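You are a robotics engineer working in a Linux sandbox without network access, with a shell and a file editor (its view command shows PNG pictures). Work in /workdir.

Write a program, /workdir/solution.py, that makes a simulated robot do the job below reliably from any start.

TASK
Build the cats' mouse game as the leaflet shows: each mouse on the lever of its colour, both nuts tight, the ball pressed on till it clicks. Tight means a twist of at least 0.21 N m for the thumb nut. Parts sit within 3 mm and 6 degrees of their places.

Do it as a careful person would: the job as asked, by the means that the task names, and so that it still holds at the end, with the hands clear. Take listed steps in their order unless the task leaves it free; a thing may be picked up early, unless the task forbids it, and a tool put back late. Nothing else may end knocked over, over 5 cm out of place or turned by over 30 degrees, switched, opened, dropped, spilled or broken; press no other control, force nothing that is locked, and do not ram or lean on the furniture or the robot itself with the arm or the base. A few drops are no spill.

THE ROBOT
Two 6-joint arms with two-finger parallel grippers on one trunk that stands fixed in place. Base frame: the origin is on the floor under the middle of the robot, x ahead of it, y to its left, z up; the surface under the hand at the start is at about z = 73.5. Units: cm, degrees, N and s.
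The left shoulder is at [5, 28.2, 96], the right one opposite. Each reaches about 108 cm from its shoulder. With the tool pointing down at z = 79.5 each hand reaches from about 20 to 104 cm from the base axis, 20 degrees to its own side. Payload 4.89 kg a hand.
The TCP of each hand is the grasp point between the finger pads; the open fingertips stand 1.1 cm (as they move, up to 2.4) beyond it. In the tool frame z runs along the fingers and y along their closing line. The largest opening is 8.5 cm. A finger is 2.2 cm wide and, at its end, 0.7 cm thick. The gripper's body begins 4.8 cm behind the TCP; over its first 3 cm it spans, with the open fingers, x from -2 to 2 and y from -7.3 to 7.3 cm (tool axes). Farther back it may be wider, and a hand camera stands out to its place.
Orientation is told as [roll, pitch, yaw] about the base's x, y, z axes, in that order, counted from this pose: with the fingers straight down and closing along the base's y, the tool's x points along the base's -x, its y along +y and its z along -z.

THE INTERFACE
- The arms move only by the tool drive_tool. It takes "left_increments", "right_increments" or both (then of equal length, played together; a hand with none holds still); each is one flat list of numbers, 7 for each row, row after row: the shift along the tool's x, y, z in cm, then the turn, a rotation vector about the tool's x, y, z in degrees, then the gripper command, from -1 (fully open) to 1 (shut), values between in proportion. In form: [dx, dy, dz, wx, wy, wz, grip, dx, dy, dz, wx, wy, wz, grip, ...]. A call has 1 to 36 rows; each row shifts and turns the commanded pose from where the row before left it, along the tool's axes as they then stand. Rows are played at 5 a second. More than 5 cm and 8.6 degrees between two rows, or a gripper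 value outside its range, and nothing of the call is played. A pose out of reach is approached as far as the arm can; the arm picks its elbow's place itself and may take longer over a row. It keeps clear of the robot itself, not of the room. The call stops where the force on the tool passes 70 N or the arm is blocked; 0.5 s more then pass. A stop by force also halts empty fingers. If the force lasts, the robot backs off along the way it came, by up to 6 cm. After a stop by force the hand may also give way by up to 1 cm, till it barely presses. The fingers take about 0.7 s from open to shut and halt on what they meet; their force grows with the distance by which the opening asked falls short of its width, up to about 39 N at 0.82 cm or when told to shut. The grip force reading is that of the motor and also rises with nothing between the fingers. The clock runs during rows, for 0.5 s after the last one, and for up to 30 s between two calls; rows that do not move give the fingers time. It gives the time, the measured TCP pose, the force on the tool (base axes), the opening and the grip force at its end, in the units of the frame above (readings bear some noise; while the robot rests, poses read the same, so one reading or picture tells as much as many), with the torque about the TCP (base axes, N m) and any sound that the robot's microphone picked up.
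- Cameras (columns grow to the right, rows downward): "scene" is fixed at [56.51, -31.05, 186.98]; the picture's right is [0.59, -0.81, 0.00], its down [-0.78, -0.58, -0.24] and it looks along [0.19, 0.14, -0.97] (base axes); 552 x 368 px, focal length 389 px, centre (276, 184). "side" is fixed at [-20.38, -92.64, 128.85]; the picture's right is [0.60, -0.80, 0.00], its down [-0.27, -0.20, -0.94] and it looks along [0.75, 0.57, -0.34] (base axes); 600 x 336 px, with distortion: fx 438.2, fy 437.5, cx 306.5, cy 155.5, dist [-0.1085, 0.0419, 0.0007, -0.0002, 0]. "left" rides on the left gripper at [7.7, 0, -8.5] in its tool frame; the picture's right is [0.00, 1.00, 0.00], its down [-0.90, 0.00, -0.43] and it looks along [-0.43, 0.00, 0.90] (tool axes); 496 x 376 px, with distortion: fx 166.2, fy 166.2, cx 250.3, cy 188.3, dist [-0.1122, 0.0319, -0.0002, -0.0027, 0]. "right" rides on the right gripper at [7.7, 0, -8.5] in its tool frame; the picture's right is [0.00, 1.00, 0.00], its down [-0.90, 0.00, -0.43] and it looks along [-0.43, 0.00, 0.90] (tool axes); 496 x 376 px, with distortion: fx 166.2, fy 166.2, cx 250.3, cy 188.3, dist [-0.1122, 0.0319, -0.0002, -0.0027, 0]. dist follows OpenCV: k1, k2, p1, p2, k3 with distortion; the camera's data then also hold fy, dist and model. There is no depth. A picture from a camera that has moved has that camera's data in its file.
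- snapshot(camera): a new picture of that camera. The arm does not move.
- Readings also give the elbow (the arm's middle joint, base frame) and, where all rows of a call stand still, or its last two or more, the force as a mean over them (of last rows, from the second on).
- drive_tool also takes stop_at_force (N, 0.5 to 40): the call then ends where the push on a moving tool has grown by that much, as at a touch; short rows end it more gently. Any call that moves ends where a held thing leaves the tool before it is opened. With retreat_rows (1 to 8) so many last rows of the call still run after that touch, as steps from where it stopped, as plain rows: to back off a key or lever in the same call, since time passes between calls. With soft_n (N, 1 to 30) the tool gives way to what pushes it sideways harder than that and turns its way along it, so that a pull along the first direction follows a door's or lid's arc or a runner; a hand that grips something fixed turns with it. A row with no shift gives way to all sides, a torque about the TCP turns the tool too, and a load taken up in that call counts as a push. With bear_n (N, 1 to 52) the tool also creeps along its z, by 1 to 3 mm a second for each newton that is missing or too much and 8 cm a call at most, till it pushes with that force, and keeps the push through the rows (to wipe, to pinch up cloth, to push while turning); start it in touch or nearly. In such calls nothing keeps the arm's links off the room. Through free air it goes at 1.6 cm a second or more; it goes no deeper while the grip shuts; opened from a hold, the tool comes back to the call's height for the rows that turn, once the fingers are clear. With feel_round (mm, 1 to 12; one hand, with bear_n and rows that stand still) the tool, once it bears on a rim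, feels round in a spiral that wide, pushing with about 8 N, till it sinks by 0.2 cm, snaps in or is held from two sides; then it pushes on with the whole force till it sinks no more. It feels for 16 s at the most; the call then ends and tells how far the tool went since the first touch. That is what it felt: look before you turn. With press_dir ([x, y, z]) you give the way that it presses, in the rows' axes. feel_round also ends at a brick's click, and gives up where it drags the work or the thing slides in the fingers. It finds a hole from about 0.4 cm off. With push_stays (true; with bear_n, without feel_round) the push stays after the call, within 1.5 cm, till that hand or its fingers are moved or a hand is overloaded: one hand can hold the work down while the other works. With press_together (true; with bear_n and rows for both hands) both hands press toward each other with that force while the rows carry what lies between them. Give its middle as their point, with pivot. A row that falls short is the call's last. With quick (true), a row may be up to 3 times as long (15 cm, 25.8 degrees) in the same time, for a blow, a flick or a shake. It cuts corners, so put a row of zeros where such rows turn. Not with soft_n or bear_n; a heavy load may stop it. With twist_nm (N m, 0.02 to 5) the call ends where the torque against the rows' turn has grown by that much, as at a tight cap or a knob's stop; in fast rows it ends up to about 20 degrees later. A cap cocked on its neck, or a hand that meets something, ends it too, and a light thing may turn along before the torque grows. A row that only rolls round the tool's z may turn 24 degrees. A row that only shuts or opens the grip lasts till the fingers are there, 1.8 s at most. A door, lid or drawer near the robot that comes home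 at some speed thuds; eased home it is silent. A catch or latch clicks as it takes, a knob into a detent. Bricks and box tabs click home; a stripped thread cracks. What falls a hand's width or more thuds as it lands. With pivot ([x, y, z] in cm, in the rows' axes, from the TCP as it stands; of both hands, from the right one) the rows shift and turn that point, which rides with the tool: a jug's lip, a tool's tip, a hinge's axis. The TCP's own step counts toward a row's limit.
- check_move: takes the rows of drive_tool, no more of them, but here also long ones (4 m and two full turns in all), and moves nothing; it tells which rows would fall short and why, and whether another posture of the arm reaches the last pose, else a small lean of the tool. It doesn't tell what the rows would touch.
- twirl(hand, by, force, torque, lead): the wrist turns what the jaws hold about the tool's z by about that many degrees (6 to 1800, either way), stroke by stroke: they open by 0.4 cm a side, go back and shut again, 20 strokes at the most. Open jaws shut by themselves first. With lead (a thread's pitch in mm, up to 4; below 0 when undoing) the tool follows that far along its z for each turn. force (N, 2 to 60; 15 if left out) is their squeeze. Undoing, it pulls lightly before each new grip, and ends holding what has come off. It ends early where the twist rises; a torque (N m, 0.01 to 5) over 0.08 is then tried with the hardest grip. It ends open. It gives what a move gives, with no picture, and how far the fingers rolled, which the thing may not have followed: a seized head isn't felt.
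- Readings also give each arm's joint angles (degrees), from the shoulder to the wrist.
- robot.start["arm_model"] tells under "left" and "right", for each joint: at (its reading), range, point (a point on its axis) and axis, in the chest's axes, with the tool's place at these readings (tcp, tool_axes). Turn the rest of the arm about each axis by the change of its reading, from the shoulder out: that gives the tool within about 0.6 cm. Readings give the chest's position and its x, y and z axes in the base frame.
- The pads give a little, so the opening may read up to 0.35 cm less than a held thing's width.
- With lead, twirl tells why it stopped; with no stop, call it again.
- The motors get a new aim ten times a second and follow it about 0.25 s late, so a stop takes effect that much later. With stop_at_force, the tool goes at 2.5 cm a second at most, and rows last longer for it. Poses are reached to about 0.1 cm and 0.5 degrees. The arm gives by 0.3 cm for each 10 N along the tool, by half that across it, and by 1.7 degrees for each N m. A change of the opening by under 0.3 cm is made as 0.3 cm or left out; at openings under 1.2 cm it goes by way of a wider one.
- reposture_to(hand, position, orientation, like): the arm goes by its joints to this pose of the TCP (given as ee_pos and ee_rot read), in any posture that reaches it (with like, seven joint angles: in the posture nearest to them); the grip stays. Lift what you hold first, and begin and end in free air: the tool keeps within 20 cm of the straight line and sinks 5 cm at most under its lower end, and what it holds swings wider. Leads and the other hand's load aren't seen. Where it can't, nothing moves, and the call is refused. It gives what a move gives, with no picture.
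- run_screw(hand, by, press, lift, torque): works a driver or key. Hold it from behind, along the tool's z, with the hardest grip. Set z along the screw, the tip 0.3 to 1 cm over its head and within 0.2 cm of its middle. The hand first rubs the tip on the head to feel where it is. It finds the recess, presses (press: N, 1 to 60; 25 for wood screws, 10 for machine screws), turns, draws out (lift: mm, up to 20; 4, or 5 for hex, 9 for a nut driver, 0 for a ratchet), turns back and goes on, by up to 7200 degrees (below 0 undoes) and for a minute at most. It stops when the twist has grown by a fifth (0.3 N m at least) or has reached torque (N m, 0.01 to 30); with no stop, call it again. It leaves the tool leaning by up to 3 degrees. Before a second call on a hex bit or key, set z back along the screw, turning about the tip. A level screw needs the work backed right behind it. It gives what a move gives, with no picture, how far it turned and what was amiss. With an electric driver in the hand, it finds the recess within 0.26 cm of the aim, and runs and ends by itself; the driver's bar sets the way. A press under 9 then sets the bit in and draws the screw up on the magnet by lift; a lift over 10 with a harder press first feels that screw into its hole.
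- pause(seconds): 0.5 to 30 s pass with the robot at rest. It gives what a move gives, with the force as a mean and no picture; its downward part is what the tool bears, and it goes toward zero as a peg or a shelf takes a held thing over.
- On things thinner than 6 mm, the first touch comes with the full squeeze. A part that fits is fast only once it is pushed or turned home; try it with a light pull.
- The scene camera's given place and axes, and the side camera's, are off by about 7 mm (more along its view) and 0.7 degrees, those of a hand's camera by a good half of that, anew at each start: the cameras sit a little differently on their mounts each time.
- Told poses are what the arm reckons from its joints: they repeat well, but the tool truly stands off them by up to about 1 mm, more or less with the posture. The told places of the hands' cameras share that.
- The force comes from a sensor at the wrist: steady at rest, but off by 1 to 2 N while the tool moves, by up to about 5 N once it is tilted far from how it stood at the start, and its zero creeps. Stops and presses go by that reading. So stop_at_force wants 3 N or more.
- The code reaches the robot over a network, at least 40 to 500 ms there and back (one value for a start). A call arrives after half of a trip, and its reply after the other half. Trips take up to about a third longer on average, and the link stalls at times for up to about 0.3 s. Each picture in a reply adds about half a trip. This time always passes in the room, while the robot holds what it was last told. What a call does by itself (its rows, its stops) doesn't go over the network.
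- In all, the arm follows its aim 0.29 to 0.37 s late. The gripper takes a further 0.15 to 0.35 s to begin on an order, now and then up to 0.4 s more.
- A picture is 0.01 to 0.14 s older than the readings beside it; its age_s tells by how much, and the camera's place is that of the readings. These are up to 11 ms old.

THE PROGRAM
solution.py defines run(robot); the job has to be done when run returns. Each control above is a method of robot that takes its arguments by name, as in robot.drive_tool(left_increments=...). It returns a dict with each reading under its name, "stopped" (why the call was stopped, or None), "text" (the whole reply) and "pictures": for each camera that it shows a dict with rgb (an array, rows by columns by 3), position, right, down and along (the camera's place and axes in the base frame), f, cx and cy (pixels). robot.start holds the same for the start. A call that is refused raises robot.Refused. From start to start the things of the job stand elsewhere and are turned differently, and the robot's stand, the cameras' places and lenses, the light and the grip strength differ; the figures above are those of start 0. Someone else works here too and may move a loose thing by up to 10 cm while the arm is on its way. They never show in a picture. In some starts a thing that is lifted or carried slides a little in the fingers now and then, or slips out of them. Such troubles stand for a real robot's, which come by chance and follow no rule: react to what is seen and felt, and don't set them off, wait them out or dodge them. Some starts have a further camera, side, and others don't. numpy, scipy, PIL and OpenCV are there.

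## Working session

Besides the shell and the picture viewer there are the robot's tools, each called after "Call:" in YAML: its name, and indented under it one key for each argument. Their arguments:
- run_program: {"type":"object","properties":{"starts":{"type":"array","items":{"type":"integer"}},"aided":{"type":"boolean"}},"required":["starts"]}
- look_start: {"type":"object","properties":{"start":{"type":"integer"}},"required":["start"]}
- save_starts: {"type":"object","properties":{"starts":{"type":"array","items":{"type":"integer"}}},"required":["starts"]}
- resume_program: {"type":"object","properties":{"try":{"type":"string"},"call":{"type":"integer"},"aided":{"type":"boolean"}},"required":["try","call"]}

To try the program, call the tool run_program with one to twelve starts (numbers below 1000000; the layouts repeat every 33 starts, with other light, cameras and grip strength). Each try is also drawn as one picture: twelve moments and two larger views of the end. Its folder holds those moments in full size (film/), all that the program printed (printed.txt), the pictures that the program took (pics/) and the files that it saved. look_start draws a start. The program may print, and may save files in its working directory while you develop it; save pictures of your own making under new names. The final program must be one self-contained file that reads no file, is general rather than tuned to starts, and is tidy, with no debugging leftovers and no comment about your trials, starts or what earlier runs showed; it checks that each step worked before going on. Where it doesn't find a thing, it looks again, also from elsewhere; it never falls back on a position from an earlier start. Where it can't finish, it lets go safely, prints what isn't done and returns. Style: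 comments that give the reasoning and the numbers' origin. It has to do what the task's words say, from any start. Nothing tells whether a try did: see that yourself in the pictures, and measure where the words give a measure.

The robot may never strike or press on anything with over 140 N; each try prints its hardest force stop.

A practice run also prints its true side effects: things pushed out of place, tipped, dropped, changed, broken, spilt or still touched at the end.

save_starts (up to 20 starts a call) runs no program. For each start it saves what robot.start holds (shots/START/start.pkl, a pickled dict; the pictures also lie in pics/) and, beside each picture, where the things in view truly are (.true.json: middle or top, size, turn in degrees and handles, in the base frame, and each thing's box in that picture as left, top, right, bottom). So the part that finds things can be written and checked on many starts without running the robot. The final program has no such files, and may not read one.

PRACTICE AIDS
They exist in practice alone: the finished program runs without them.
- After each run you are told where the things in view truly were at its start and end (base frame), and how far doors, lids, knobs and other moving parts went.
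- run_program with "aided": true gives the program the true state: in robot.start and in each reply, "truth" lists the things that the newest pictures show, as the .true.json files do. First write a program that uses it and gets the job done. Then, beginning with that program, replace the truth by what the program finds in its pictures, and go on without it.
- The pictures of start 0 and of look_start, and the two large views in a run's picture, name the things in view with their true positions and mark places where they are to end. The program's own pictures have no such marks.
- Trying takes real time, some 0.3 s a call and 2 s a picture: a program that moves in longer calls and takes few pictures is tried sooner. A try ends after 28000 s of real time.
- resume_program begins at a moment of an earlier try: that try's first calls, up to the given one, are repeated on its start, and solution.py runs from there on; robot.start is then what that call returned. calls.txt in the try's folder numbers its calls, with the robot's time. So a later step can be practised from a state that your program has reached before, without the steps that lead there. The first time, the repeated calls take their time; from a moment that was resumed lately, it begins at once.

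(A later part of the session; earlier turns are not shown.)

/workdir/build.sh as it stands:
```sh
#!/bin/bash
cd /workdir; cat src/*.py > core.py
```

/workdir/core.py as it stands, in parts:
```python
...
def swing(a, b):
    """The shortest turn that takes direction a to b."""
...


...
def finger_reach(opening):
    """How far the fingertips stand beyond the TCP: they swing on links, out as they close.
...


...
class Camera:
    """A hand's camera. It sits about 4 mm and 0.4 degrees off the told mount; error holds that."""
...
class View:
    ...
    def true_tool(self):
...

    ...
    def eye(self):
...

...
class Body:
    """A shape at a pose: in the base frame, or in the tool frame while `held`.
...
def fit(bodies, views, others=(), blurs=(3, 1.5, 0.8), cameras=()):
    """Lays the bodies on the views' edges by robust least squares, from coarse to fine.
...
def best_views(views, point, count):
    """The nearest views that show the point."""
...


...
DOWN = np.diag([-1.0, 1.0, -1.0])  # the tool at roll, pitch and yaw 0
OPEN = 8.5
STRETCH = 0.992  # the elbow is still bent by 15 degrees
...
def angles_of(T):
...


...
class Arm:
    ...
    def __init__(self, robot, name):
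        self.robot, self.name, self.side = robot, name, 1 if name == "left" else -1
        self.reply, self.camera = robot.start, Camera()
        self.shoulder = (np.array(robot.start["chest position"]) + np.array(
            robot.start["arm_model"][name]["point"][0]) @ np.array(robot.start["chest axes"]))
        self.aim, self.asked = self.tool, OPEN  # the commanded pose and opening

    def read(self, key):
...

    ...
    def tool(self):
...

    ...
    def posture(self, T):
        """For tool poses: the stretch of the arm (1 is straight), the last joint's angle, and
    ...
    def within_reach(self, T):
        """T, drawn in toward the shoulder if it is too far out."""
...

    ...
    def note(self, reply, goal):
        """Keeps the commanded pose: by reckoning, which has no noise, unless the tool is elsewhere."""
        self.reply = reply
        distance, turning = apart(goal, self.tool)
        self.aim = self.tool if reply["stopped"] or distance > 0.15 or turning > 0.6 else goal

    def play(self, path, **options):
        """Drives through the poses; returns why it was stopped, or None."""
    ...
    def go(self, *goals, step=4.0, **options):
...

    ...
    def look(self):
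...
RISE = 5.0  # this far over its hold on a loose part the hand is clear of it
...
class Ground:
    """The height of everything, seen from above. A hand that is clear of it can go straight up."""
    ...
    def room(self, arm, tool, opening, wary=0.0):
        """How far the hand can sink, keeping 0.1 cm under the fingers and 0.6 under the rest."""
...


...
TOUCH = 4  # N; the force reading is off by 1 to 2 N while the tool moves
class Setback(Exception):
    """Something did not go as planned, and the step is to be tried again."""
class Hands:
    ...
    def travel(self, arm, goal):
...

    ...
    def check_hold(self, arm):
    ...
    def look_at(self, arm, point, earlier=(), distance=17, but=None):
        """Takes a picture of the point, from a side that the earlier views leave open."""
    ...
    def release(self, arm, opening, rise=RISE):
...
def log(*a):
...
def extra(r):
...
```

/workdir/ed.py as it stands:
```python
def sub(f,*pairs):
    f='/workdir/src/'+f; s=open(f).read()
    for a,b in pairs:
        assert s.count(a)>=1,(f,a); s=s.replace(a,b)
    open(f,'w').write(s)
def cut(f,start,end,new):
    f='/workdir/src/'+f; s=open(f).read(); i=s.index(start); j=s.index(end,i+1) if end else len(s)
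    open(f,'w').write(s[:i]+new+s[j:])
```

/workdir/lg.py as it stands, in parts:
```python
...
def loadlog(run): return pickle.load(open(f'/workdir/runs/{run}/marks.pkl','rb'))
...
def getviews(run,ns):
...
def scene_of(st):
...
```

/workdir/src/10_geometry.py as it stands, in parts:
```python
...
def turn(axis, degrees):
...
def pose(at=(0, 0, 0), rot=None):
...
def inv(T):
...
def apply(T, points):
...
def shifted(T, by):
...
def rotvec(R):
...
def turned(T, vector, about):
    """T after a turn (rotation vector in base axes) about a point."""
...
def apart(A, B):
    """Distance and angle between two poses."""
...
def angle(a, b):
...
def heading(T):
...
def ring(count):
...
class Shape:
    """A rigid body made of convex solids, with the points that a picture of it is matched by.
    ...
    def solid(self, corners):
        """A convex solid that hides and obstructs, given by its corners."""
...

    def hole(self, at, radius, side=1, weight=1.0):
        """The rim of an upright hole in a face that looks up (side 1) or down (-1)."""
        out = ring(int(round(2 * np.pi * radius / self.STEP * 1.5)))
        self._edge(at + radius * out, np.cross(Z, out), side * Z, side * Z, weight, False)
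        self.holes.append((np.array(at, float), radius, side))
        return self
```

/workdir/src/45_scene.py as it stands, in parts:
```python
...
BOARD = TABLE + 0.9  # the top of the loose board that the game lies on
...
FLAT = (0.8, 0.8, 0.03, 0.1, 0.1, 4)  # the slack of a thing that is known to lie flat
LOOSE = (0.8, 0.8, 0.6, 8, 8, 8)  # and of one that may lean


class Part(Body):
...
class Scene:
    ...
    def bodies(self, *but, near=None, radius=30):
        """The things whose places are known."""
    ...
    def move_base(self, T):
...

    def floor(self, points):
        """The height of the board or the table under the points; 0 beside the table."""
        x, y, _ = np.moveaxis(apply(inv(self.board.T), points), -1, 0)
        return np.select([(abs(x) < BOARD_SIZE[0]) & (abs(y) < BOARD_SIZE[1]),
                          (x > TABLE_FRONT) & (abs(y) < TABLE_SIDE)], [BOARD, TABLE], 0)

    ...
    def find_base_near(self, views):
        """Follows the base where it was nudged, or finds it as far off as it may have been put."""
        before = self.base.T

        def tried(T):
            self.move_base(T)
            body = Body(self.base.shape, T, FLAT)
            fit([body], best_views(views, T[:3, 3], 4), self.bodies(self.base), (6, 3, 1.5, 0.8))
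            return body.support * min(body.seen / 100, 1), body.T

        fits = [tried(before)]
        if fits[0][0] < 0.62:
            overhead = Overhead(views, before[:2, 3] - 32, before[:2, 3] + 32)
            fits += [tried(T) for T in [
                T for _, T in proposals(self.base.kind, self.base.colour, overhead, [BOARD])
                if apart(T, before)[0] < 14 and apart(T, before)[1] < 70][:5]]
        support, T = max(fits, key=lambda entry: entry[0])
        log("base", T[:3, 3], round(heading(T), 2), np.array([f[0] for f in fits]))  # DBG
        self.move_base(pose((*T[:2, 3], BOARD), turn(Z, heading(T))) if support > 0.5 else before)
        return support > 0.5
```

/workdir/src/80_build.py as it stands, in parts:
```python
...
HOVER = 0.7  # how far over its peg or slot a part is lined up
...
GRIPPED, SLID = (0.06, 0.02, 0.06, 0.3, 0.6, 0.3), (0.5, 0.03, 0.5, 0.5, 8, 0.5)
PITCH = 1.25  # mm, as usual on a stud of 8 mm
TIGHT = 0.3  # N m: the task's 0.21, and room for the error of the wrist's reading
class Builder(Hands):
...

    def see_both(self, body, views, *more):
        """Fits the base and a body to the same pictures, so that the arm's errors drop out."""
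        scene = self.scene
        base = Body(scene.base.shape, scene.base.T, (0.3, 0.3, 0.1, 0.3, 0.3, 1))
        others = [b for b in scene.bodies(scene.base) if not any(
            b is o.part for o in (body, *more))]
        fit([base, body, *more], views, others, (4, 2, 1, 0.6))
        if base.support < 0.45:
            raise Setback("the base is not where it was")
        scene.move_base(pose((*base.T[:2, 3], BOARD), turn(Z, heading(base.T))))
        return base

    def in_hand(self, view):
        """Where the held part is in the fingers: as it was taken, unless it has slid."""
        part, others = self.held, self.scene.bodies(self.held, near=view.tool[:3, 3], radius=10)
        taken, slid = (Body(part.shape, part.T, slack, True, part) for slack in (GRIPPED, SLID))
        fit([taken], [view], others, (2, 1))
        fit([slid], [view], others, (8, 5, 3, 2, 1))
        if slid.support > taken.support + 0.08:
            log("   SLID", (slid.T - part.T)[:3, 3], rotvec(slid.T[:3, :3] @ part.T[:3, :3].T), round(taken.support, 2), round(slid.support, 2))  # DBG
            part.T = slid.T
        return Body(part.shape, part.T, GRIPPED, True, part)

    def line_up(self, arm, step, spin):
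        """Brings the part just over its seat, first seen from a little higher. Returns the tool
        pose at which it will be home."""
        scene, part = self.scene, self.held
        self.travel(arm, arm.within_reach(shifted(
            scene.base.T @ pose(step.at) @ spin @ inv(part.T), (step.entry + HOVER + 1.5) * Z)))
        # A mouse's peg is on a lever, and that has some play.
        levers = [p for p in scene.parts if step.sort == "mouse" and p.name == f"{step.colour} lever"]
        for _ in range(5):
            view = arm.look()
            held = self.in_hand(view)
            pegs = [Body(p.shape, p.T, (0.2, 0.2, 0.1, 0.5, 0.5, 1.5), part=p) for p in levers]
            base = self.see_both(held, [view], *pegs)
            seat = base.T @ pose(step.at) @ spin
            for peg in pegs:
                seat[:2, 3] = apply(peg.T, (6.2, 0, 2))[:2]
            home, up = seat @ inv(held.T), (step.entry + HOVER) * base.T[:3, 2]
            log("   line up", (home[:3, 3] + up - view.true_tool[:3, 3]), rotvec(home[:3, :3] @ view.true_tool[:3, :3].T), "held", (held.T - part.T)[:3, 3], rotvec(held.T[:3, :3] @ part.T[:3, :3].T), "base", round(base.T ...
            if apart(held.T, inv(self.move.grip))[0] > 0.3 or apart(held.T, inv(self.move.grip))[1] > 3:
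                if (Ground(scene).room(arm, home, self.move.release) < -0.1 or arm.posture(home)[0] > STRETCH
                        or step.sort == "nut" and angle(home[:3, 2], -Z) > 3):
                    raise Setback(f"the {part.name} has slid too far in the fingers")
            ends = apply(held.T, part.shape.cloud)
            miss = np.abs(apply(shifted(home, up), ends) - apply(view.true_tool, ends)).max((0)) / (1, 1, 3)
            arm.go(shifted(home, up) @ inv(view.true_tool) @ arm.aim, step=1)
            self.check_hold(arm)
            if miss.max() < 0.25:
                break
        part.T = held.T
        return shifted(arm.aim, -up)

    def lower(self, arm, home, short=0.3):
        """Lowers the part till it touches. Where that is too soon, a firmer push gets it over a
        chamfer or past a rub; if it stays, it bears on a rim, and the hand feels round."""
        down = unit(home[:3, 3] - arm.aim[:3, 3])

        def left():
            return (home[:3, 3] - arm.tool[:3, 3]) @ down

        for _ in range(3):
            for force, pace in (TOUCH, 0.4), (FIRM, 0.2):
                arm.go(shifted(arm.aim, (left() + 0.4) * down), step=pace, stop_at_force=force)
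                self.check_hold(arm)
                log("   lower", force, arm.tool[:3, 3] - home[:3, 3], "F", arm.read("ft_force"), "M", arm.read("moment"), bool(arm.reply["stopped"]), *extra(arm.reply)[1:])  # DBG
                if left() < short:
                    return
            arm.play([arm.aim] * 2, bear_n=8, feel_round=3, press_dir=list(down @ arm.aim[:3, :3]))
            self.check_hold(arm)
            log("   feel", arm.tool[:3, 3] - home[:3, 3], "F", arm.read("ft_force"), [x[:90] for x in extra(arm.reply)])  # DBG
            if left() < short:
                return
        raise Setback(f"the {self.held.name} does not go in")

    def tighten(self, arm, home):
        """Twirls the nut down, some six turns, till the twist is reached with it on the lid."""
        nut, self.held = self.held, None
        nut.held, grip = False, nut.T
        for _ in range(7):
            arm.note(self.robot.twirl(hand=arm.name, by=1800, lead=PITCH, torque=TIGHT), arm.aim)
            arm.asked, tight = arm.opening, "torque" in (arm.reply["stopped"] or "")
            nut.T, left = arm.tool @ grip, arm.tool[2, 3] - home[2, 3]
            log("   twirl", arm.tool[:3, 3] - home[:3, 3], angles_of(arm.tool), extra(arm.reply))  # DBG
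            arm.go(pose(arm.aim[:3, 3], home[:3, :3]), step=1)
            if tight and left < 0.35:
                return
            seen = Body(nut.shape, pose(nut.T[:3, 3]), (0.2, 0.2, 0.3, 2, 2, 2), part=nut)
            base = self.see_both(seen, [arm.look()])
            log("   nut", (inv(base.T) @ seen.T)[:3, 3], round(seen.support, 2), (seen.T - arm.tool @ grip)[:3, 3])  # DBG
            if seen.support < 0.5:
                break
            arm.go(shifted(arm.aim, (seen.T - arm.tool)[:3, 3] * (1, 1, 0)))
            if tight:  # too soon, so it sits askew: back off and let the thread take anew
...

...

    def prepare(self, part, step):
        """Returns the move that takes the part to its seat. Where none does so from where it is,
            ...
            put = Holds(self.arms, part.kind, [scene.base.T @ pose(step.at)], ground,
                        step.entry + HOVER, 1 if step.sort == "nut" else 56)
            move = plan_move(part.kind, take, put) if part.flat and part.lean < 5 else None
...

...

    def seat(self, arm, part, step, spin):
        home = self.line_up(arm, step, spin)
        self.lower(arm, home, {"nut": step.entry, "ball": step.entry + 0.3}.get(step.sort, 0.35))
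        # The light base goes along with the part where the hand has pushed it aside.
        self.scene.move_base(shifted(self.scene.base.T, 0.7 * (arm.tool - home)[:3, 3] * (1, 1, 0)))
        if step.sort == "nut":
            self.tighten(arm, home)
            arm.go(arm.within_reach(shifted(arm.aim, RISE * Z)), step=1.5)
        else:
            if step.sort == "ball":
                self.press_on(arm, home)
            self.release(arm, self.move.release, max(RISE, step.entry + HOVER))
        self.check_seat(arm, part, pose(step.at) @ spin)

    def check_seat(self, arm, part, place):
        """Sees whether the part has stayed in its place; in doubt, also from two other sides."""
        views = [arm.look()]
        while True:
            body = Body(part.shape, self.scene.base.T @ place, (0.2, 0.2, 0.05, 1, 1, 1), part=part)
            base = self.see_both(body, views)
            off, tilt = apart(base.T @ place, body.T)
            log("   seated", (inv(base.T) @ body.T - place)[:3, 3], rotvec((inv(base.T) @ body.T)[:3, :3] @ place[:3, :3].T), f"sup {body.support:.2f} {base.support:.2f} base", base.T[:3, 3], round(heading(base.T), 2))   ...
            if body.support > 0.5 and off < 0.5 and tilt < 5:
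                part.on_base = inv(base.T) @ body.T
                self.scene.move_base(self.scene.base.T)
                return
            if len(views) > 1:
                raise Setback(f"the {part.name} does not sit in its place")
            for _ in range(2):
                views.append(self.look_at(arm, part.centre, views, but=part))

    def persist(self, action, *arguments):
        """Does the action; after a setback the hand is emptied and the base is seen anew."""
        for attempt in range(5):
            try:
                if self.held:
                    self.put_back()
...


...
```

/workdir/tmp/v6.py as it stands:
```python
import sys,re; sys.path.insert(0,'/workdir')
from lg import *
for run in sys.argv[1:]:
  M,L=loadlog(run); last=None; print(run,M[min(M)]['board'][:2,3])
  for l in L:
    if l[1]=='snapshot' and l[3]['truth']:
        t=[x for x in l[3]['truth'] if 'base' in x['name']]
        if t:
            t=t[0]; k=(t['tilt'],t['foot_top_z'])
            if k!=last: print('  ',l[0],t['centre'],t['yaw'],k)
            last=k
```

```bash
cd /workdir; python3 - <<'E'
from ed import *
sub('10_geometry.py',('''    def hole(self, at, radius, side=1, weight=1.0):''','''    def join(self, other, T):
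        """Adds another shape at pose T."""
        R, edges, skin = T[:3, :3], other.edges, other.skin
        self.edges = np.r_[self.edges, np.c_[apply(T, edges[:, :3]), *(
            edges[:, k:k + 3] @ R.T for k in (3, 6, 9)), edges[:, 12:]]]
        self.skin = np.r_[self.skin, np.c_[apply(T, skin[:, :3]), skin[:, 3:6] @ R.T, skin[:, 6:]]]
        for corners in other.corners:
            self.solid(apply(T, corners))
        return self

    def hole(self, at, radius, side=1, weight=1.0):'''))
sub('45_scene.py',
('''    def floor(self, points):''','''    def fit_game(self, T, slack, views, blurs, trials=()):
        """Fits the base from pose T on, as one body with the parts that sit on it without play.
        `trials` are fitted along, in place of their parts."""
        snug = [p for p in self.parts if p.on_base is not None and p.sort in SNUG]
        shape = Shape().join(self.base.shape, np.eye(4))
        for part in snug:
            shape.join(part.shape, part.on_base)
        game = Body(shape, T, slack)
        fit([game, *trials], views, self.bodies(self.base, *snug, *(t.part for t in trials)), blurs)
        return game

    def floor(self, points):'''),
('''LOOSE = (0.8, 0.8, 0.6, 8, 8, 8)  # and of one that may lean
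''','''LOOSE = (0.8, 0.8, 0.6, 8, 8, 8)  # and of one that may lean
SNUG = ("keeper", "block", "lid", "drum")  # their holes leave them under a millimetre of play
'''),
('''            body = Body(self.base.shape, T, FLAT)
            fit([body], best_views(views, T[:3, 3], 4), self.bodies(self.base), (6, 3, 1.5, 0.8))
''','''            # Where it overhangs the board, it may dip by half a degree.
            body = self.fit_game(T, (0.8, 0.8, 0.05, 0.3, 0.3, 4), best_views(views, T[:3, 3], 4),
                                 (6, 3, 1.5, 0.8))
'''),
('''        self.move_base(pose((*T[:2, 3], BOARD), turn(Z, heading(T))) if support > 0.5 else before)''','''        self.move_base(T if support > 0.5 else before)'''),
('log("base", T[:3, 3], round(heading(T), 2),','log("base", T[:3, 3], rotvec(T[:3, :3]),'))
cut('80_build.py','    def see_both(','    def in_hand(','''    def see_with_game(self, views, *trials):
        """Fits the game and the trials to the same pictures, so that the arm's errors drop out."""
        scene = self.scene
        game = scene.fit_game(scene.base.T, (0.3, 0.3, 0.08, 0.2, 0.2, 1), views, (4, 2, 1, 0.6), trials)
        if game.support < 0.45:
            raise Setback("the base is not where it was")
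        scene.move_base(game.T)
        return game

''')
cut('80_build.py','    def line_up(','    def lower(','''    def line_up(self, arm, step, spin):
        """Brings the part just over its seat, first seen from a little higher. Returns the tool
        pose at which it will be home."""
        scene, part, views = self.scene, self.held, []
        seat = scene.base.T @ pose(step.at) @ spin
        first = arm.within_reach(shifted(seat @ inv(part.T), (step.entry + HOVER + 1.5) * Z))
        if step.sort in ("nut", "ball"):  # these must hit best, so the peg is seen from two sides
            aside = -70 if angles_of(first)[2] > -35 else 70
            self.travel(arm, arm.within_reach(turned(first, aside * Z, seat[:3, 3])))
            views.append(arm.look())
        self.travel(arm, first)
        # A mouse's peg is on a lever, and that has some play.
        levers = [p for p in scene.parts if step.sort == "mouse" and p.name == f"{step.colour} lever"]
        for _ in range(5):
            view, before = arm.look(), part.T
            held = self.in_hand(view)
            views = [*views, view] if part.T is before else [view]
            pegs = [Body(p.shape, p.T, (0.2, 0.2, 0.1, 0.5, 0.5, 1.5), part=p) for p in levers]
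            base = self.see_with_game(views, held, *pegs)
            seat = base.T @ pose(step.at) @ spin
            for peg in pegs:
                seat[:2, 3] = apply(peg.T, (6.2, 0, 2))[:2]
            home, up = seat @ inv(held.T), (step.entry + HOVER) * base.T[:3, 2]
            log("   line up", (home[:3, 3] + up - view.true_tool[:3, 3]), rotvec(home[:3, :3] @ view.true_tool[:3, :3].T), "held", (held.T - part.T)[:3, 3], rotvec(held.T[:3, :3] @ part.T[:3, :3].T), "base", round(base.T[2, 3] - BOARD, 2), rotvec(base.T[:3, :3]), "sup", np.array([b.support for b in (base, held, *pegs)]))  # DBG
            if apart(held.T, inv(self.move.grip))[0] > 0.3 or apart(held.T, inv(self.move.grip))[1] > 3:
                if (Ground(scene).room(arm, home, self.move.release) < -0.1 or arm.posture(home)[0] > STRETCH
                        or step.sort == "nut" and angle(home[:3, 2], -Z) > 3):
                    raise Setback(f"the {part.name} has slid too far in the fingers")
            ends = apply(held.T, part.shape.cloud)
            miss = np.abs(apply(shifted(home, up), ends) - apply(view.true_tool, ends)).max((0)) / (1, 1, 3)
            arm.go(shifted(home, up) @ inv(view.true_tool) @ arm.aim, step=1)
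            self.check_hold(arm)
            if miss.max() < 0.25:
                break
        part.T = held.T
        return shifted(arm.aim, -up)

''')
cut('80_build.py','    def tighten(','    def prepare(','''    def start_thread(self, arm, home):
        """Sets the nut on its stud and turns it with a light push. The thread takes it from up to
        0.15 off; then it stands 0.6 over its seat, else 1.1, and a spot beside is tried."""
        for offset in (0 * X, *0.17 * ring(6)):
            arm.go(shifted(home, offset + 1.6 * Z), shifted(home, offset + 1.5 * Z))
            arm.go(shifted(home, offset + 0.3 * Z), step=0.2, stop_at_force=TOUCH)
            touch = arm.tool[2, 3] - home[2, 3]  # DBG
            arm.go(turned(arm.aim, -150 * Z, arm.aim[:3, 3]), bear_n=5)
            self.check_hold(arm)
            log("   thread", offset, round(touch, 2), arm.tool[:3, 3] - home[:3, 3])  # DBG
            if arm.tool[2, 3] - home[2, 3] < 0.85:
                return
            arm.go(shifted(arm.aim, 0.6 * Z))
        raise Setback("a nut does not take its thread")

    def tighten(self, arm, home):
        """Twirls the nut down, some six turns, till the twist is reached with it on the lid."""
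        nut, grip = self.held, self.held.T
        self.release(arm, self.width + 0.8, 0)
        for _ in range(5):
            arm.go(pose(arm.aim[:3, 3], home[:3, :3]))
            seen = Body(nut.shape, pose(nut.T[:3, 3]), (0.2, 0.2, 0.3, 2, 2, 2), part=nut)
            base = self.see_with_game([arm.look()], seen)
            log("   nut", (inv(base.T) @ seen.T)[:3, 3], round(seen.support, 2), (seen.T - arm.tool @ grip)[:3, 3])  # DBG
            if seen.support < 0.55:
                break
            arm.go(shifted(arm.aim, (seen.T - arm.tool)[:3, 3] * (1, 1, 0)))
            arm.note(self.robot.twirl(hand=arm.name, by=1800, lead=PITCH, torque=TIGHT), arm.aim)
            log("   twirl", arm.tool[:3, 3] - home[:3, 3], angles_of(arm.tool), extra(arm.reply))  # DBG
            nut.T, stopped = arm.tool @ grip, arm.reply["stopped"] or ""
            arm.grip(self.width + 0.8)
            if "torque" in stopped:
                if arm.tool[2, 3] - home[2, 3] < 0.35:
                    arm.go(pose(arm.aim[:3, 3], home[:3, :3]))
                    return
                # Tight too soon, so it sits askew: back off and let the thread take anew.
                arm.go(pose(arm.aim[:3, 3], turn(Z, -150) @ home[:3, :3]))
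                arm.note(self.robot.twirl(hand=arm.name, by=-300, lead=-PITCH), arm.aim)
                arm.grip(self.width + 0.8)
        arm.go(shifted(arm.aim, RISE * Z), step=1.5)
        raise Setback("a nut did not get tight")

    def slip_on(self, arm, home):
        """Lowers the ball over its pin. The grip is too light to feel by, but where the pin misses,
        the ball tips or slides in the fingers, and the camera sees that."""
        ball = self.held
        arm.go(shifted(home, 0.4 * (arm.aim - home)[:3, 3] / (arm.aim - home)[2, 3]), step=0.15)
        view = arm.look()
        seen = Body(ball.shape, ball.T, SLID, True, ball)
        fit([seen], [view], (), (5, 3, 2, 1))
        slid, tipped = apart(ball.T, seen.T)
        log("   slip on", (seen.T - ball.T)[:3, 3], rotvec(seen.T[:3, :3] @ ball.T[:3, :3].T), round(seen.support, 2))  # DBG
        if slid > 0.4 or tipped > 6:
            ball.T = seen.T
            arm.go(shifted(arm.aim, 2 * Z), step=0.5)
            raise Setback("the ball missed its pin")

    def press_on(self, arm, ball, seat):
        """Presses on the ball's top with the shut fingertips, ever harder till it clicks."""
        arm.grip(0)
        top = pose(seat[:3, 3] + (2 + finger_reach(0)) * Z, turn(Z, angles_of(arm.aim)[2]) @ DOWN)
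        arm.go(shifted(top, 1.6 * Z), step=1.5)
        arm.go(shifted(top, -0.3 * Z), step=0.25, stop_at_force=TOUCH)
        clicked = False
        for force in 10, 18, 26, 34, 42, 50:  # push fits take 5 to 45 N
            arm.play([arm.aim] * 5, bear_n=force)
            log("   press", force, arm.tool[:3, 3] - top[:3, 3], arm.read("ft_force"), arm.reply.get("heard"))  # DBG
            clicked = bool(arm.reply.get("heard"))
            if clicked:
                break
        arm.go(shifted(top, 3 * Z), step=1)
        arm.grip(OPEN)
        if not clicked:
            raise Setback("the ball did not click")

''')
cut('80_build.py','    def seat(','    def persist(','''    def seat(self, arm, part, step, spin):
        home, place = self.line_up(arm, step, spin), pose(step.at) @ spin
        if step.sort == "nut":
            self.start_thread(arm, home)
            self.tighten(arm, home)
            arm.go(arm.within_reach(shifted(arm.aim, RISE * Z)), step=1.5)
        elif step.sort == "ball":
            self.slip_on(arm, home)
            self.release(arm, self.move.release)
            self.press_on(arm, part, self.scene.base.T @ place)
        else:
            self.lower(arm, home)
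            # The light base goes along with the part where the hand has pushed it aside.
            aside = (arm.tool - home)[:3, 3] * (1, 1, 0)
            self.scene.move_base(shifted(self.scene.base.T, 0.7 * aside))
            self.release(arm, self.move.release, max(RISE, step.entry + HOVER))
        self.check_seat(arm, part, place)

    def check_seat(self, arm, part, place):
        """Sees whether the part has stayed in its place; in doubt, also from two other sides."""
        scene, views = self.scene, [arm.look()]
        for allowed in 0.3, 0.42:
            body = Body(part.shape, scene.base.T @ place, (0.2, 0.2, 0.1, 1, 1, 1), part=part)
            base = self.see_with_game(views, body)
            seen, cloud = inv(base.T) @ body.T, part.shape.cloud
            off = np.linalg.norm(apply(seen, cloud) - apply(place, cloud), axis=1).max()
            log("   seated", (seen - place)[:3, 3], rotvec(seen[:3, :3] @ place[:3, :3].T), f"off {off:.2f} sup {body.support:.2f} {base.support:.2f} base", base.T[:3, 3], rotvec(base.T[:3, :3]))  # DBG
            if body.support > 0.5 and off < allowed:
                part.on_base = place if part.sort in SNUG else seen
                scene.move_base(base.T)
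                return
            while len(views) < 3:
                views.append(self.look_at(arm, part.centre, views, but=part))
        raise Setback(f"the {part.name} does not sit in its place")

''')
sub('80_build.py',('def lower(self, arm, home, short=0.3):','def lower(self, arm, home):'),('if left() < short:','if left() < 0.35:'),('1 if step.sort == "nut" else 56','3 if step.sort == "nut" else 56'))
E
./build.sh; python3 -c "import core"; cat runs/021_start4/log.txt | tail -12 | cut -c1-200; ls exp; grep -c . runs/016_start4/calls.txt; grep -n "===== step" runs/016_start4/log.txt | tail -9
```

```text
[58]    line up [ 0.05  0.   -1.53] [-0.1   0.63 -0.24] held [ 0.06  0.03 -0.08] [ 0.13 -0.43 -0.  ] base 0.08 [-0.23 -0.07 -0.07] sup [0.68 0.65]
[60]    line up [ 0.13  0.01 -0.01] [-0.03  0.18 -0.25] held [ 0.06  0.03 -0.09] [ 0.15 -0.46 -0.01] base 0.05 [-0.17  0.14 -0.08] sup [0.72 0.64]
[70] ===== shut ('', '') t=164
ball.py
ball1.py
ball2.py
ball3.py
ball4.py
ball5.py
cap1.py
feel.py
hand.py
rest.py
rest2.py
survey.py
883
115:[357] ===== step ('wall', 'white') t=842
125:[382] ===== step ('lid', 'cheese') t=903
133:[402] ===== step ('nut', 'brass') t=948
146:[430] ===== step ('nut', 'brass') t=1143
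159:[459] ===== step ('drum', 'beige') t=1348
167:[479] ===== step ('drum', 'teal') t=1400
175:[498] ===== step ('drum', 'beige') t=1446
188:[537] ===== step ('drum', 'teal') t=1542
200:[571] ===== step ('ball', 'pink') t=1619
```

```bash
cd /workdir; python3 - <<'E'
from ed import *
sub('50_arm.py',('''        self.reply = reply
        distance,''','''        self.reply, self.heard = reply, self.heard + str(reply.get("heard") or "")
        distance,'''),
('''self.reply, self.camera = robot.start, Camera()''','''self.reply, self.camera, self.heard = robot.start, Camera(), ""'''))
sub('80_build.py',('''        clicked = False
        for force in 10, 18, 26, 34, 42, 50:  # push fits take 5 to 45 N
            arm.play([arm.aim] * 5, bear_n=force)
            log("   press", force, arm.tool[:3, 3] - top[:3, 3], arm.read("ft_force"), arm.reply.get("heard"))  # DBG
            clicked = bool(arm.reply.get("heard"))
            if clicked:
                break
''','''        for force in 10, 18, 26, 34, 42, 50:  # push fits take 5 to 45 N
            arm.play([arm.aim] * 5, bear_n=force)
            log("   press", force, arm.tool[:3, 3] - top[:3, 3], arm.read("ft_force"), arm.reply.get("heard"))  # DBG
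            clicked = "snap" in arm.heard or "click" in arm.heard
            if clicked:
                break
'''),('''        ball = self.held
        arm.go(shifted(home, 0.4''','''        ball, arm.heard = self.held, ""
        arm.go(shifted(home, 0.4'''),('def press_on(self, arm, ball, seat)','def press_on(self, arm, seat)'),('self.press_on(arm, part, self','self.press_on(arm, self'))
E
./build.sh; cp core.py solution.py; python3 -c "import solution"
```

```text
(no output)
```

Call:
run_program:
  starts: [14,0]
  aided: true

```text
start 14: the program ran to its end; ended at 1368 s after 523 calls; force stops 0; side effects: none; picture: runs/025_start14/film.png
truly, at the start (base frame, cm): beech base middle [93.7, -8.0, 83.8], turned -90.0 degrees; red lever middle [96.0, 23.8, 75.7], turned -90.0 degrees; red mouse middle [68.2, -21.9, 75.7], turned -7.0 degrees; yellow lever middle [96.0, 16.3, 75.7], turned -90.0 degrees; yellow mouse middle [68.9, 16.7, 75.7], turned 147.0 degrees; green lever middle [96.0, -32.3, 75.7], turned -90.0 degrees; green mouse middle [67.9, -39.9, 74.8], turned 89.0 degrees; blue lever middle [96.0, -39.8, 75.7], turned -90.0 degrees; blue mouse middle [83.2, 16.3, 76.6], turned -90.0 degrees; keeper bar middle [93.3, 36.8, 75.0], turned -21.0 degrees; back wall middle [103.4, -46.3, 77.1], turned 7.0 degrees; side block middle [69.0, -6.9, 76.7], turned -129.0 degrees; side block middle [79.4, 9.8, 77.1], turned 0.0 degrees; cheese lid middle [77.1, -8.6, 75.0], turned -90.0 degrees; beige sisal drum middle [75.8, 43.9, 75.5], turned 83.0 degrees; teal sisal drum middle [68.7, -48.6, 75.5], turned -15.0 degrees
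truly, at the end (base frame, cm): beech base middle [78.8, -7.9, 83.8], turned -91.0 degrees; red lever middle [77.3, 4.2, 78.6], turned -91.0 degrees; red mouse middle [83.5, 4.0, 80.7], turned -88.0 degrees; yellow lever middle [77.2, -0.9, 78.6], turned -89.0 degrees; yellow mouse middle [83.4, -0.8, 80.7], turned -91.0 degrees; green lever middle [77.1, -5.9, 78.6], turned -90.0 degrees; green mouse middle [83.3, -5.9, 80.7], turned -90.0 degrees; blue lever middle [77.1, -10.9, 78.6], turned -91.0 degrees; blue mouse middle [83.4, -11.0, 80.7], turned -90.0 degrees; keeper bar middle [75.8, -3.4, 79.7], turned -90.0 degrees; back wall middle [87.4, -3.6, 78.6], turned 90.0 degrees; side block middle [83.2, -14.8, 78.6], turned 90.0 degrees; side block middle [83.5, 7.8, 78.6], turned -90.0 degrees; cheese lid middle [83.4, -3.5, 82.0], turned -90.0 degrees; beige sisal drum middle [75.8, 43.9, 75.5], turned 83.0 degrees; teal sisal drum middle [68.7, -48.6, 75.5], turned -15.0 degrees
Setback: the beige drum is not where it was.
Setback: the beige drum is not where it was.
Setback: the beige drum is not where it was.
Setback: the beige drum is not where it was.
Setback: the beige drum is not where it was.
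Traceback (most recent call last):
  File "solution.py", line 1946, in run
    try: f(robot)
         ~^^^^^^^
  File "solution.py", line 1887, in run
    builder.persist(builder.build_in, step)
    ~~~~~~~~~~~~~~~^^^^^^^^^^^^^^^^^^^^^^^^
  File "solution.py", line 1877, in persist
    raise Setback("there were too many setbacks")
<run_path>.Setback: there were too many setbacks

start 0: the program ran to its end; ended at 1930 s after 732 calls; force stops 0; side effects: none; picture: runs/025_start0/film.png
truly, at the start (base frame, cm): beech base middle [88.7, -18.0, 83.8], turned -90.0 degrees; red lever middle [91.0, 13.8, 75.7], turned -90.0 degrees; red mouse middle [62.5, -34.4, 74.8], turned -85.0 degrees; yellow lever middle [91.0, 6.3, 75.7], turned -90.0 degrees; yellow mouse middle [79.3, 16.4, 76.6], turned 163.0 degrees; green lever middle [91.0, -42.3, 75.7], turned -90.0 degrees; green mouse middle [64.3, -48.7, 75.7], turned 166.0 degrees; blue lever middle [92.0, -50.1, 75.7], turned 102.0 degrees; blue mouse middle [79.6, 30.4, 75.7], turned -68.0 degrees; keeper bar middle [88.0, 21.5, 75.0], turned 0.0 degrees; back wall middle [88.0, -57.5, 77.1], turned 0.0 degrees; side block middle [63.5, 12.3, 76.7], turned 120.0 degrees; side block middle [74.4, -0.2, 77.1], turned 0.0 degrees; cheese lid middle [72.1, -18.6, 75.0], turned -90.0 degrees; beige sisal drum middle [72.0, 15.8, 76.4], turned -180.0 degrees; teal sisal drum middle [63.2, -55.9, 75.5], turned 96.0 degrees
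truly, at the end (base frame, cm): beech base middle [82.2, -18.1, 83.8], turned -90.0 degrees; red lever middle [80.6, -6.2, 78.6], turned -90.0 degrees; red mouse middle [86.8, -6.2, 80.7], turned -90.0 degrees; yellow lever middle [80.6, -11.1, 78.6], turned -91.0 degrees; yellow mouse middle [86.7, -11.2, 80.7], turned -90.0 degrees; green lever middle [80.6, -16.1, 78.6], turned -90.0 degrees; green mouse middle [86.8, -16.1, 80.7], turned -90.0 degrees; blue lever middle [80.6, -21.1, 78.6], turned -90.0 degrees; blue mouse middle [86.7, -21.1, 80.7], turned -90.0 degrees; keeper bar middle [79.3, -13.6, 79.7], turned -90.0 degrees; back wall middle [90.9, -13.6, 78.6], turned 89.0 degrees; side block middle [86.7, -25.0, 78.6], turned 90.0 degrees; side block middle [86.8, -2.4, 78.6], turned -91.0 degrees; cheese lid middle [86.8, -13.6, 82.0], turned -90.0 degrees; beige sisal drum middle [80.2, -32.1, 85.9], turned 150.0 degrees; teal sisal drum middle [80.1, -32.1, 81.9], turned 127.0 degrees
Setback: the fingers met something beside the cheese lid.
Setback: the fingers met something beside the cheese lid.
Setback: the brass nut is not where it was.
Setback: the brass nut is not where it was.
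Setback: the brass nut is not where it was.
Setback: the brass nut is not where it was.
Setback: the pink ball was not gripped as planned.
Setback: there is no way to bring the pink ball to its place.
Setback: there is no way to bring the pink ball to its place.
Setback: there is no way to bring the pink ball to its place.
Setback: there is no way to bring the pink ball to its place.
Traceback (most recent call last):
  File "solution.py", line 1946, in run
    try: f(robot)
         ~^^^^^^^
  File "solution.py", line 1887, in run
    builder.persist(builder.build_in, step)
    ~~~~~~~~~~~~~~~^^^^^^^^^^^^^^^^^^^^^^^^
  File "solution.py", line 1877, in persist
    raise Setback("there were too many setbacks")
<run_path>.Setback: there were too many setbacks
```

```bash
cd /workdir; sed -n "/===== step ('wall'/,\$p" runs/025_start14/log.txt | cut -c1-210 | head -60
```

```text
[358] ===== step ('wall', 'white') t=756
[362] plan white wall [103.38 -46.26  77.14] merit 0.87 lean 0 flat True 2.8
[365] take white wall right angles [ -0.51 -14.77   7.11] shift [-0.01 -0.01  0.01] 0.4deg merit 0.96
[368]    width 1.58 1.6 off [-0.   -0.02  0.04] [-0.12 -0.17  0.28] F [-0.1 -0.3  1.1] None
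[370]    line up [ 0.07 -0.15 -1.08] [ 1.59 -0.33  0.33] held [-0.04  0.03 -0.12] [0.46 1.19 0.23] base 0.12 [-0.28 -0.46 -0.38] sup [0.59 0.84]
[372]    line up [-0.15  0.01 -0.15] [-0.16 -0.27 -0.14] held [-0.05  0.04 -0.14] [0.48 1.21 0.22] base 0.08 [-0.25 -0.81 -0.33] sup [0.58 0.86]
[374]    lower 4 [0.04 0.01 0.19] F [-1.   1.  -1.3] M [ 0.05 -0.11 -0.06] True
[377]    seated [ 0.05 -0.13  0.41] [-0.88 -1.41  0.05] off 0.66 sup 0.95 0.62 base [78.72 -7.87 74.34] [-0.17  0.51 -0.52]
[381]    seated [ 0.03 -0.15 -0.04] [ 0.14 -1.28  0.11] off 0.20 sup 0.89 0.68 base [78.79 -7.89 74.45] [-0.1   0.44 -0.42]
[381] ===== step ('lid', 'cheese') t=801
[385] plan cheese lid [ 90.83 -68.24  74.12] merit 0.92 lean 0 flat True 0.3
[388] take cheese lid right angles [ 0.17  0.25 -0.04] shift [0.01 0.02 0.01] 0.2deg merit 0.96
[391]    width 5.62 5.6 off [-0.04  0.05  0.05] [-0.17  0.25 -0.06] F [-0.5  0.2 -0.1] None
[393]    line up [ 0.08  0.17 -1.47] [0.12 0.16 0.35] held [ 0.12  0.05 -0.26] [-0.    0.15  0.14] base 0.05 [-0.19  0.54 -0.33] sup [0.8  0.62]
[395]    line up [-0.01 -0.08 -0.07] [ 0.01  0.22 -0.17] held [ 0.12  0.05 -0.27] [0.02 0.11 0.14] base 0.01 [-0.27  0.61 -0.3 ] sup [0.79 0.63]
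[397]    lower 4 [0.05 0.06 0.23] F [0.1 0.5 0.6] M [-0.04 -0.01  0.02] True
[400]    seated [ 0.03 -0.03  0.04] [-0.03 -0.47  0.02] off 0.08 sup 0.91 0.78 base [78.8  -7.87 74.46] [-0.3   0.4  -0.32]
[400] ===== step ('nut', 'brass') t=840
[405] plan brass nut [81.82 23.79 75.14] merit 0.93 lean 0 flat True 0.1
[408] take brass nut left angles [-0.02 -0.01  0.  ] shift [0.   0.02 0.  ] 0.0deg merit 0.96
[411]    width 2.77 2.8 off [ 0.01 -0.04 -0.04] [-0.08 -0.01 -0.2 ] F [-0.1  0.   1.3] None
[415]    line up [ 0.15 -0.12 -1.4 ] [0.52 0.05 0.13] held [ 0.02  0.07 -0.05] [ 0.12 -0.05  0.  ] base 0.1 [ 0.02  0.33 -0.27] sup [0.75 0.76]
[417]    line up [-0.01 -0.04 -0.02] [0.55 0.01 0.22] held [ 0.02  0.08 -0.05] [ 0.14 -0.07  0.  ] base 0.09 [ 0.07  0.29 -0.25] sup [0.77 0.77]
[421]    thread [0. 0. 0.] 0.7 [-0.12 -0.06  0.62]
[425]    nut [ 4.39 15.81  9.97] 0.84 [-0.07  0.04  0.35]
[427]    twirl [-0.06  0.02  0.18] [   0.2    0.5 -169.9] ['fingers rolled: 1070.0', 'strokes: 7']
[430]    nut [ 4.37 15.8   9.65] 0.88 [-0.03 -0.04  0.34]
[432]    twirl [-0.06 -0.   -0.11] [1.  1.1 1.7] ['fingers rolled: 935.0', 'strokes: 8', 'stopped: the twist at the wrist rose to the torque asked for']
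[436]    seated [-0.04 -0.01  0.05] [ 0.24  0.08 -0.03] off 0.07 sup 0.84 0.80 base [78.86 -7.81 74.49] [-0.03  0.45 -0.28]
[436] ===== step ('nut', 'brass') t=1046
[441] plan brass nut [ 75.71 -49.81  75.14] merit 0.95 lean 0 flat True 0.0
[444] take brass nut right angles [-0.   -0.02 -0.  ] shift [0.   0.03 0.  ] 0.0deg merit 0.88
[447]    width 2.81 2.8 off [-0.02 -0.09 -0.02] [ 0.1  -0.12 -0.  ] F [-0.9  0.7  0. ] None
[451]    line up [-0.17 -0.2  -1.4 ] [ 0.11  0.58 -0.3 ] held [ 0.02  0.03 -0.14] [ 0.06 -0.64  0.  ] base 0.14 [ 0.09  0.45 -0.43] sup [0.74 0.77]
[453]    line up [ 0.05  0.04 -0.03] [-0.35  0.42  0.22] held [ 0.03  0.04 -0.16] [ 0.04 -0.78 -0.  ] base 0.13 [ 0.06  0.43 -0.41] sup [0.75 0.8 ]
[457]    thread [0. 0. 0.] 0.61 [-0.1  -0.02  0.54]
[461]    nut [ 4.38 -6.73  9.94] 0.85 [-0.02  0.09  0.3 ]
[463]    twirl [0.02 0.06 0.01] [  -1.    -0.4 -140. ] ['fingers rolled: 1040.0', 'strokes: 7']
[466]    nut [ 4.36 -6.74  9.62] 0.86 [-0.05  0.01  0.24]
[468]    twirl [ 0.02  0.03 -0.3 ] [ -0.8   1.1 -54.2] ['fingers rolled: 947.0', 'strokes: 8', 'stopped: the twist at the wrist rose to the torque asked for']
[472]    seated [-0.03  0.04 -0.  ] [ 0.31 -0.24 -0.03] off 0.06 sup 0.77 0.73 base [78.82 -7.9  74.52] [-0.04  0.38 -0.58]
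[472] ===== step ('drum', 'beige') t=1252
[476] plan beige drum [ 81.72 -50.19  76.39] merit 0.79 lean 0 flat True 2.5
[479] take beige drum right angles [  0.37 -44.68 -45.26] shift [0.02 0.01 0.02] 0.4deg merit 0.30
[479] SETBACK the beige drum is not where it was
[483] base [78.81 -7.89 74.51] [-0.13  0.31 -0.7 ] [0.86]
[487] plan beige drum [ 81.72 -50.16  76.39] merit 0.81 lean 0 flat True 2.5
[490] take beige drum right angles [  0.5  -44.58 -45.35] shift [0.02 0.01 0.02] 0.5deg merit 0.29
[490] SETBACK the beige drum is not where it was
[494] base [78.82 -7.91 74.49] [-0.18  0.26 -0.68] [0.84]
[498] plan beige drum [ 81.73 -50.13  76.38] merit 0.83 lean 0 flat True 2.5
[501] take beige drum right angles [  0.44 -44.56 -45.31] shift [0.02 0.   0.02] 0.5deg merit 0.29
[501] SETBACK the beige drum is not where it was
[505] base [78.81 -7.89 74.52] [-0.17  0.24 -0.66] [0.83]
[509] plan beige drum [ 81.72 -50.15  76.37] merit 0.80 lean 0 flat True 2.5
[512] take beige drum right angles [  0.58 -44.82 -45.41] shift [0.02 0.01 0.02] 0.4deg merit 0.29
[512] SETBACK the beige drum is not where it was
[516] base [78.79 -7.9  74.5 ] [-0.18  0.26 -0.68] [0.84]
[520] plan beige drum [ 81.72 -50.15  76.38] merit 0.80 lean 0 flat True 2.4
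[523] take beige drum right angles [  0.5  -44.49 -45.35] shift [ 0.02 -0.01  0.02] 0.6deg merit 0.29
```

```bash
cd /workdir; grep -n -B4 -E "SETBACK" runs/025_start0/log.txt | cut -c1-190 | head -70
```

```text
2-[54] take white block left angles [ 0.03  0.   -0.44] shift [ 0.02 -0.05  0.05] 0.1deg merit 0.84
3-[57]    width 5.6 5.6 off [0.04 0.03 0.1 ] [-0.12  0.2   0.04] F [-0.4 -0.8  0.5] None
4-[59]    set down [ 0.14 -0.11  0.06] True
5-[69] take cheese lid right angles [ 0.   -0.06 89.89] shift [-0.01  0.    0.01] 0.1deg merit 0.96
6:[72] SETBACK the fingers met something beside the cheese lid
7-[76] base [ 88.67 -18.08  74.46] [-0.02 -0.04 -0.1 ] [0.77]
8-[87] take cheese lid right angles [-0.29 -0.01 89.47] shift [ 0.   -0.01  0.01] 0.2deg merit 0.96
9:[90] SETBACK the fingers met something beside the cheese lid
--
148-[454]    seated [0.03 0.06 0.14] [ 0.21 -0.48  0.04] off 0.22 sup 0.88 0.64 base [ 82.19 -18.17  74.32] [-0.18  0.53 -0.38]
149-[454] ===== step ('nut', 'brass') t=1015
150-[459] plan brass nut [89.32 27.87 74.35] merit 0.51 lean 14 flat False None
151-[462] take brass nut left angles [ -1.67  -9.82 -44.45] shift [ 0.18 -0.03 -0.09] 7.3deg merit 0.30
152:[462] SETBACK the brass nut is not where it was
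153-[467] base [ 82.26 -18.15  74.46] [-0.11  0.2  -0.44] [0.81]
154-[472] plan brass nut [89.33 27.78 74.42] merit 0.62 lean 22 flat False None
155-[475] take brass nut left angles [ -0.3  -14.94 -59.64] shift [0.14 0.02 0.02] 3.6deg merit 0.27
156:[475] SETBACK the brass nut is not where it was
--
168-[515]    seated [-0.07 -0.04  0.06] [-0.32 -0.21 -0.01] off 0.11 sup 0.83 0.76 base [ 82.21 -18.09  74.45] [ 0.01  0.68 -0.17]
169-[515] ===== step ('nut', 'brass') t=1293
170-[520] plan brass nut [89.34 27.84 74.42] merit 0.54 lean 23 flat False None
171-[523] take brass nut left angles [ -5.76 -14.59 -60.57] shift [0.1  0.04 0.06] 2.8deg merit 0.31
172:[523] SETBACK the brass nut is not where it was
173-[528] base [ 82.25 -18.13  74.46] [-0.13  0.23 -0.36] [0.81]
174-[533] plan brass nut [89.32 27.81 74.48] merit 0.61 lean 23 flat False None
175-[536] take brass nut left angles [ -8.01 -33.1  -75.07] shift [0.06 0.09 0.16] 11.8deg merit 0.27
176:[536] SETBACK the brass nut is not where it was
--
231-[688] ===== step ('ball', 'pink') t=1840
232-[692] plan pink ball [ 64.57 -19.86  75.3 ] merit 0.73 lean 75 flat False None
233-[695] take pink ball right angles [ 14.26  28.15 -53.42] shift [ 0.01 -0.02  0.05] 1.1deg merit 0.90
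234-[698]    width 4.72 4.0 off [-0.06  0.04  0.04] [-0.01 -0.08  0.09] F [-2.1 -3.6  1.2] None
235:[700] SETBACK the pink ball was not gripped as planned
236-[704] base [ 82.25 -18.12  74.46] [-0.22  0.08 -0.53] [0.76]
237-[708] plan pink ball [ 64.57 -19.95  75.29] merit 0.88 lean 76 flat False None
238:[708] SETBACK there is no way to bring the pink ball to its place
239-[712] base [ 82.25 -18.11  74.47] [-0.18  0.09 -0.51] [0.76]
240-[716] plan pink ball [ 64.58 -19.94  75.27] merit 0.89 lean 77 flat False None
241:[716] SETBACK there is no way to bring the pink ball to its place
242-[720] base [ 82.24 -18.12  74.45] [-0.22  0.03 -0.52] [0.75]
243-[724] plan pink ball [ 64.56 -19.93  75.3 ] merit 0.89 lean 77 flat False None
244:[724] SETBACK there is no way to bring the pink ball to its place
245-[728] base [ 82.25 -18.12  74.47] [-0.2   0.07 -0.5 ] [0.76]
246-[732] plan pink ball [ 64.56 -19.94  75.28] merit 0.88 lean 76 flat False None
247:[732] SETBACK there is no way to bring the pink ball to its place
```

```bash
cd /workdir; python3 tmp/v6.py 025_start{0,14} | cut -c1-200; cat > tmp/v7.py <<'E'
import sys,re; sys.path.insert(0,'/workdir')
from lg import *
run=sys.argv[1]; txt=open(f'runs/{run}/log.txt').read()
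M,L=loadlog(run); snaps=[l[0] for l in L if l[1]=='snapshot']
ns=[n for n in snaps if int(sys.argv[2])<=n<=int(sys.argv[3])]
V=getviews(run,ns); S=scene_of(V[-1].state)
V=[v for v in V if not any(p[1] for p in v.state['parts']) and np.linalg.norm(v.tool[:2,3]-S.base.T[:2,3])<25]
print(len(V),[v.hand[0] for v in V])
built=[p for p in S.parts if p.on_base is not None]; S0=scene_of(V[0].state)
built=[p for p,q in zip(S.parts,S0.parts) if q.on_base is not None]
for cams in (),dict.fromkeys(v.camera for v in V):
    B=[Body(p.shape,p.T,(.5,.5,.5,2,2,2)) for p in (S.base,*built)]
    e0=[c.error.copy() for c in cams]
    fit(B,V,[p for p in S.bodies(S.base,*built)],(2,1,.7),cams)
    for b,p in zip(B,(S.base,*built)):
        if p.sort in('mouse','nut'): continue
        print(p.name.ljust(14),b.T[:3,3]-(B[0].T[0,3],B[0].T[1,3],BOARD),rotvec(swing(Z*np.sign(b.T[2,2]),b.T[:3,2]))[:2],b.doubt[[2,3,4]],round(b.support,2))
    print([c.error-e for c,e in zip(cams,e0)])
E
python3 tmp/v7.py 025_start0 454 560
```

```text
025_start0 [ 83.97 -18.27]
   3 [88.7, -18.0, 83.8] -90.0 (0, [74.4, 93.2])
025_start14 [88.84 -8.33]
   3 [93.7, -8.0, 83.8] -90.0 (0, [74.4, 93.2])
12 ['r', 'r', 'r', 'r', 'r', 'r', 'r', 'r', 'r', 'r', 'r', 'r']
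beech base     [0.  0.  0.1] [-0.01  0.15] [0.01 0.03 0.03] 0.78
brown keeper   [-2.91  4.55  5.34] [ 0.28 -3.86] [0.01 0.07 0.37] 0.77
white wall     [8.67 4.55 4.18] [-0.37 -1.07] [0.02 0.09 1.2 ] 0.88
red lever      [-1.6  11.99  2.93] [ 0.83 -0.1 ] [0.02 0.44 0.15] 0.76
yellow lever   [-1.67  7.01  2.97] [ 1.79 -0.44] [0.01 0.3  0.1 ] 0.78
green lever    [-1.66  2.07  2.98] [ 2.81 -0.57] [0.01 0.23 0.08] 0.72
blue lever     [-1.71 -2.97  2.92] [3.76 0.15] [0.01 0.25 0.08] 0.74
white block    [ 4.52 15.74  4.27] [-0.11 -0.49] [0.11 0.42 0.65] 0.85
white block    [ 4.48 -6.86  4.37] [-1.42  0.34] [0.04 0.4  0.26] 0.9
[]
beech base     [0.   0.   0.11] [0.01 0.16] [0.13 0.03 0.04] 0.78
brown keeper   [-2.91  4.55  5.35] [ 0.28 -3.85] [0.13 0.07 0.37] 0.77
white wall     [8.67 4.57 4.18] [-0.38 -1.03] [0.14 0.1  1.17] 0.88
red lever      [-1.61 11.98  2.95] [ 0.79 -0.07] [0.13 0.44 0.15] 0.76
yellow lever   [-1.68  7.01  2.99] [ 1.78 -0.43] [0.13 0.31 0.1 ] 0.78
green lever    [-1.66  2.07  2.99] [ 2.84 -0.56] [0.13 0.23 0.09] 0.72
blue lever     [-1.7  -2.97  2.93] [3.76 0.15] [0.13 0.25 0.09] 0.74
white block    [ 4.51 15.75  4.45] [-0.29  0.66] [0.15 0.36 0.29] 0.86
white block    [ 4.48 -6.86  4.3 ] [-1.25  0.06] [0.15 0.41 0.29] 0.91
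[array([-0.03, -0.01, -0.02, -0.  ,  0.05, -0.04])]
```

```bash
cd /workdir; python3 o2.py 025_start14:479:130,60,370,290 025_start0:69:100,30,400,300 :457:200,130,300,210 :459:200,130,300,210 / :690:200,130,300,210 :692:200,130,300,210  :695:190,140,310,250 && python3 lg.py 025_start0 69 72 80 | cut -c1-260
```

```text
69 snap right
70 drive r 1 [-0.    0.01  0.49  0.   -0.05  0.04] {} t166.3 [ 72.09 -18.72  81.05] [-0.2 -0.1 89.8] w 7.23 F [-0.6 -0.2 -0.1]  
71 drive r 9 [0.01 0.   4.5  0.   0.   0.  ] {'stop_at_force': 4} t169.2 [ 72.12 -18.68  77.06] [-0.3 -0.1 89.8] w 7.23 F [-0.3 -0.2  0. ] stopped in row 9 (right hand): the force on the tool changed by as much as was a 
72 drive r 2 [-0.04  0.03 -4.49 -0.3   0.04 -0.09] {} t170.5 [ 72.01 -18.67  81.52] [-0.2 -0.1 89.8] w 7.23 F [ 0.3 -0.5 -0.3]  
```

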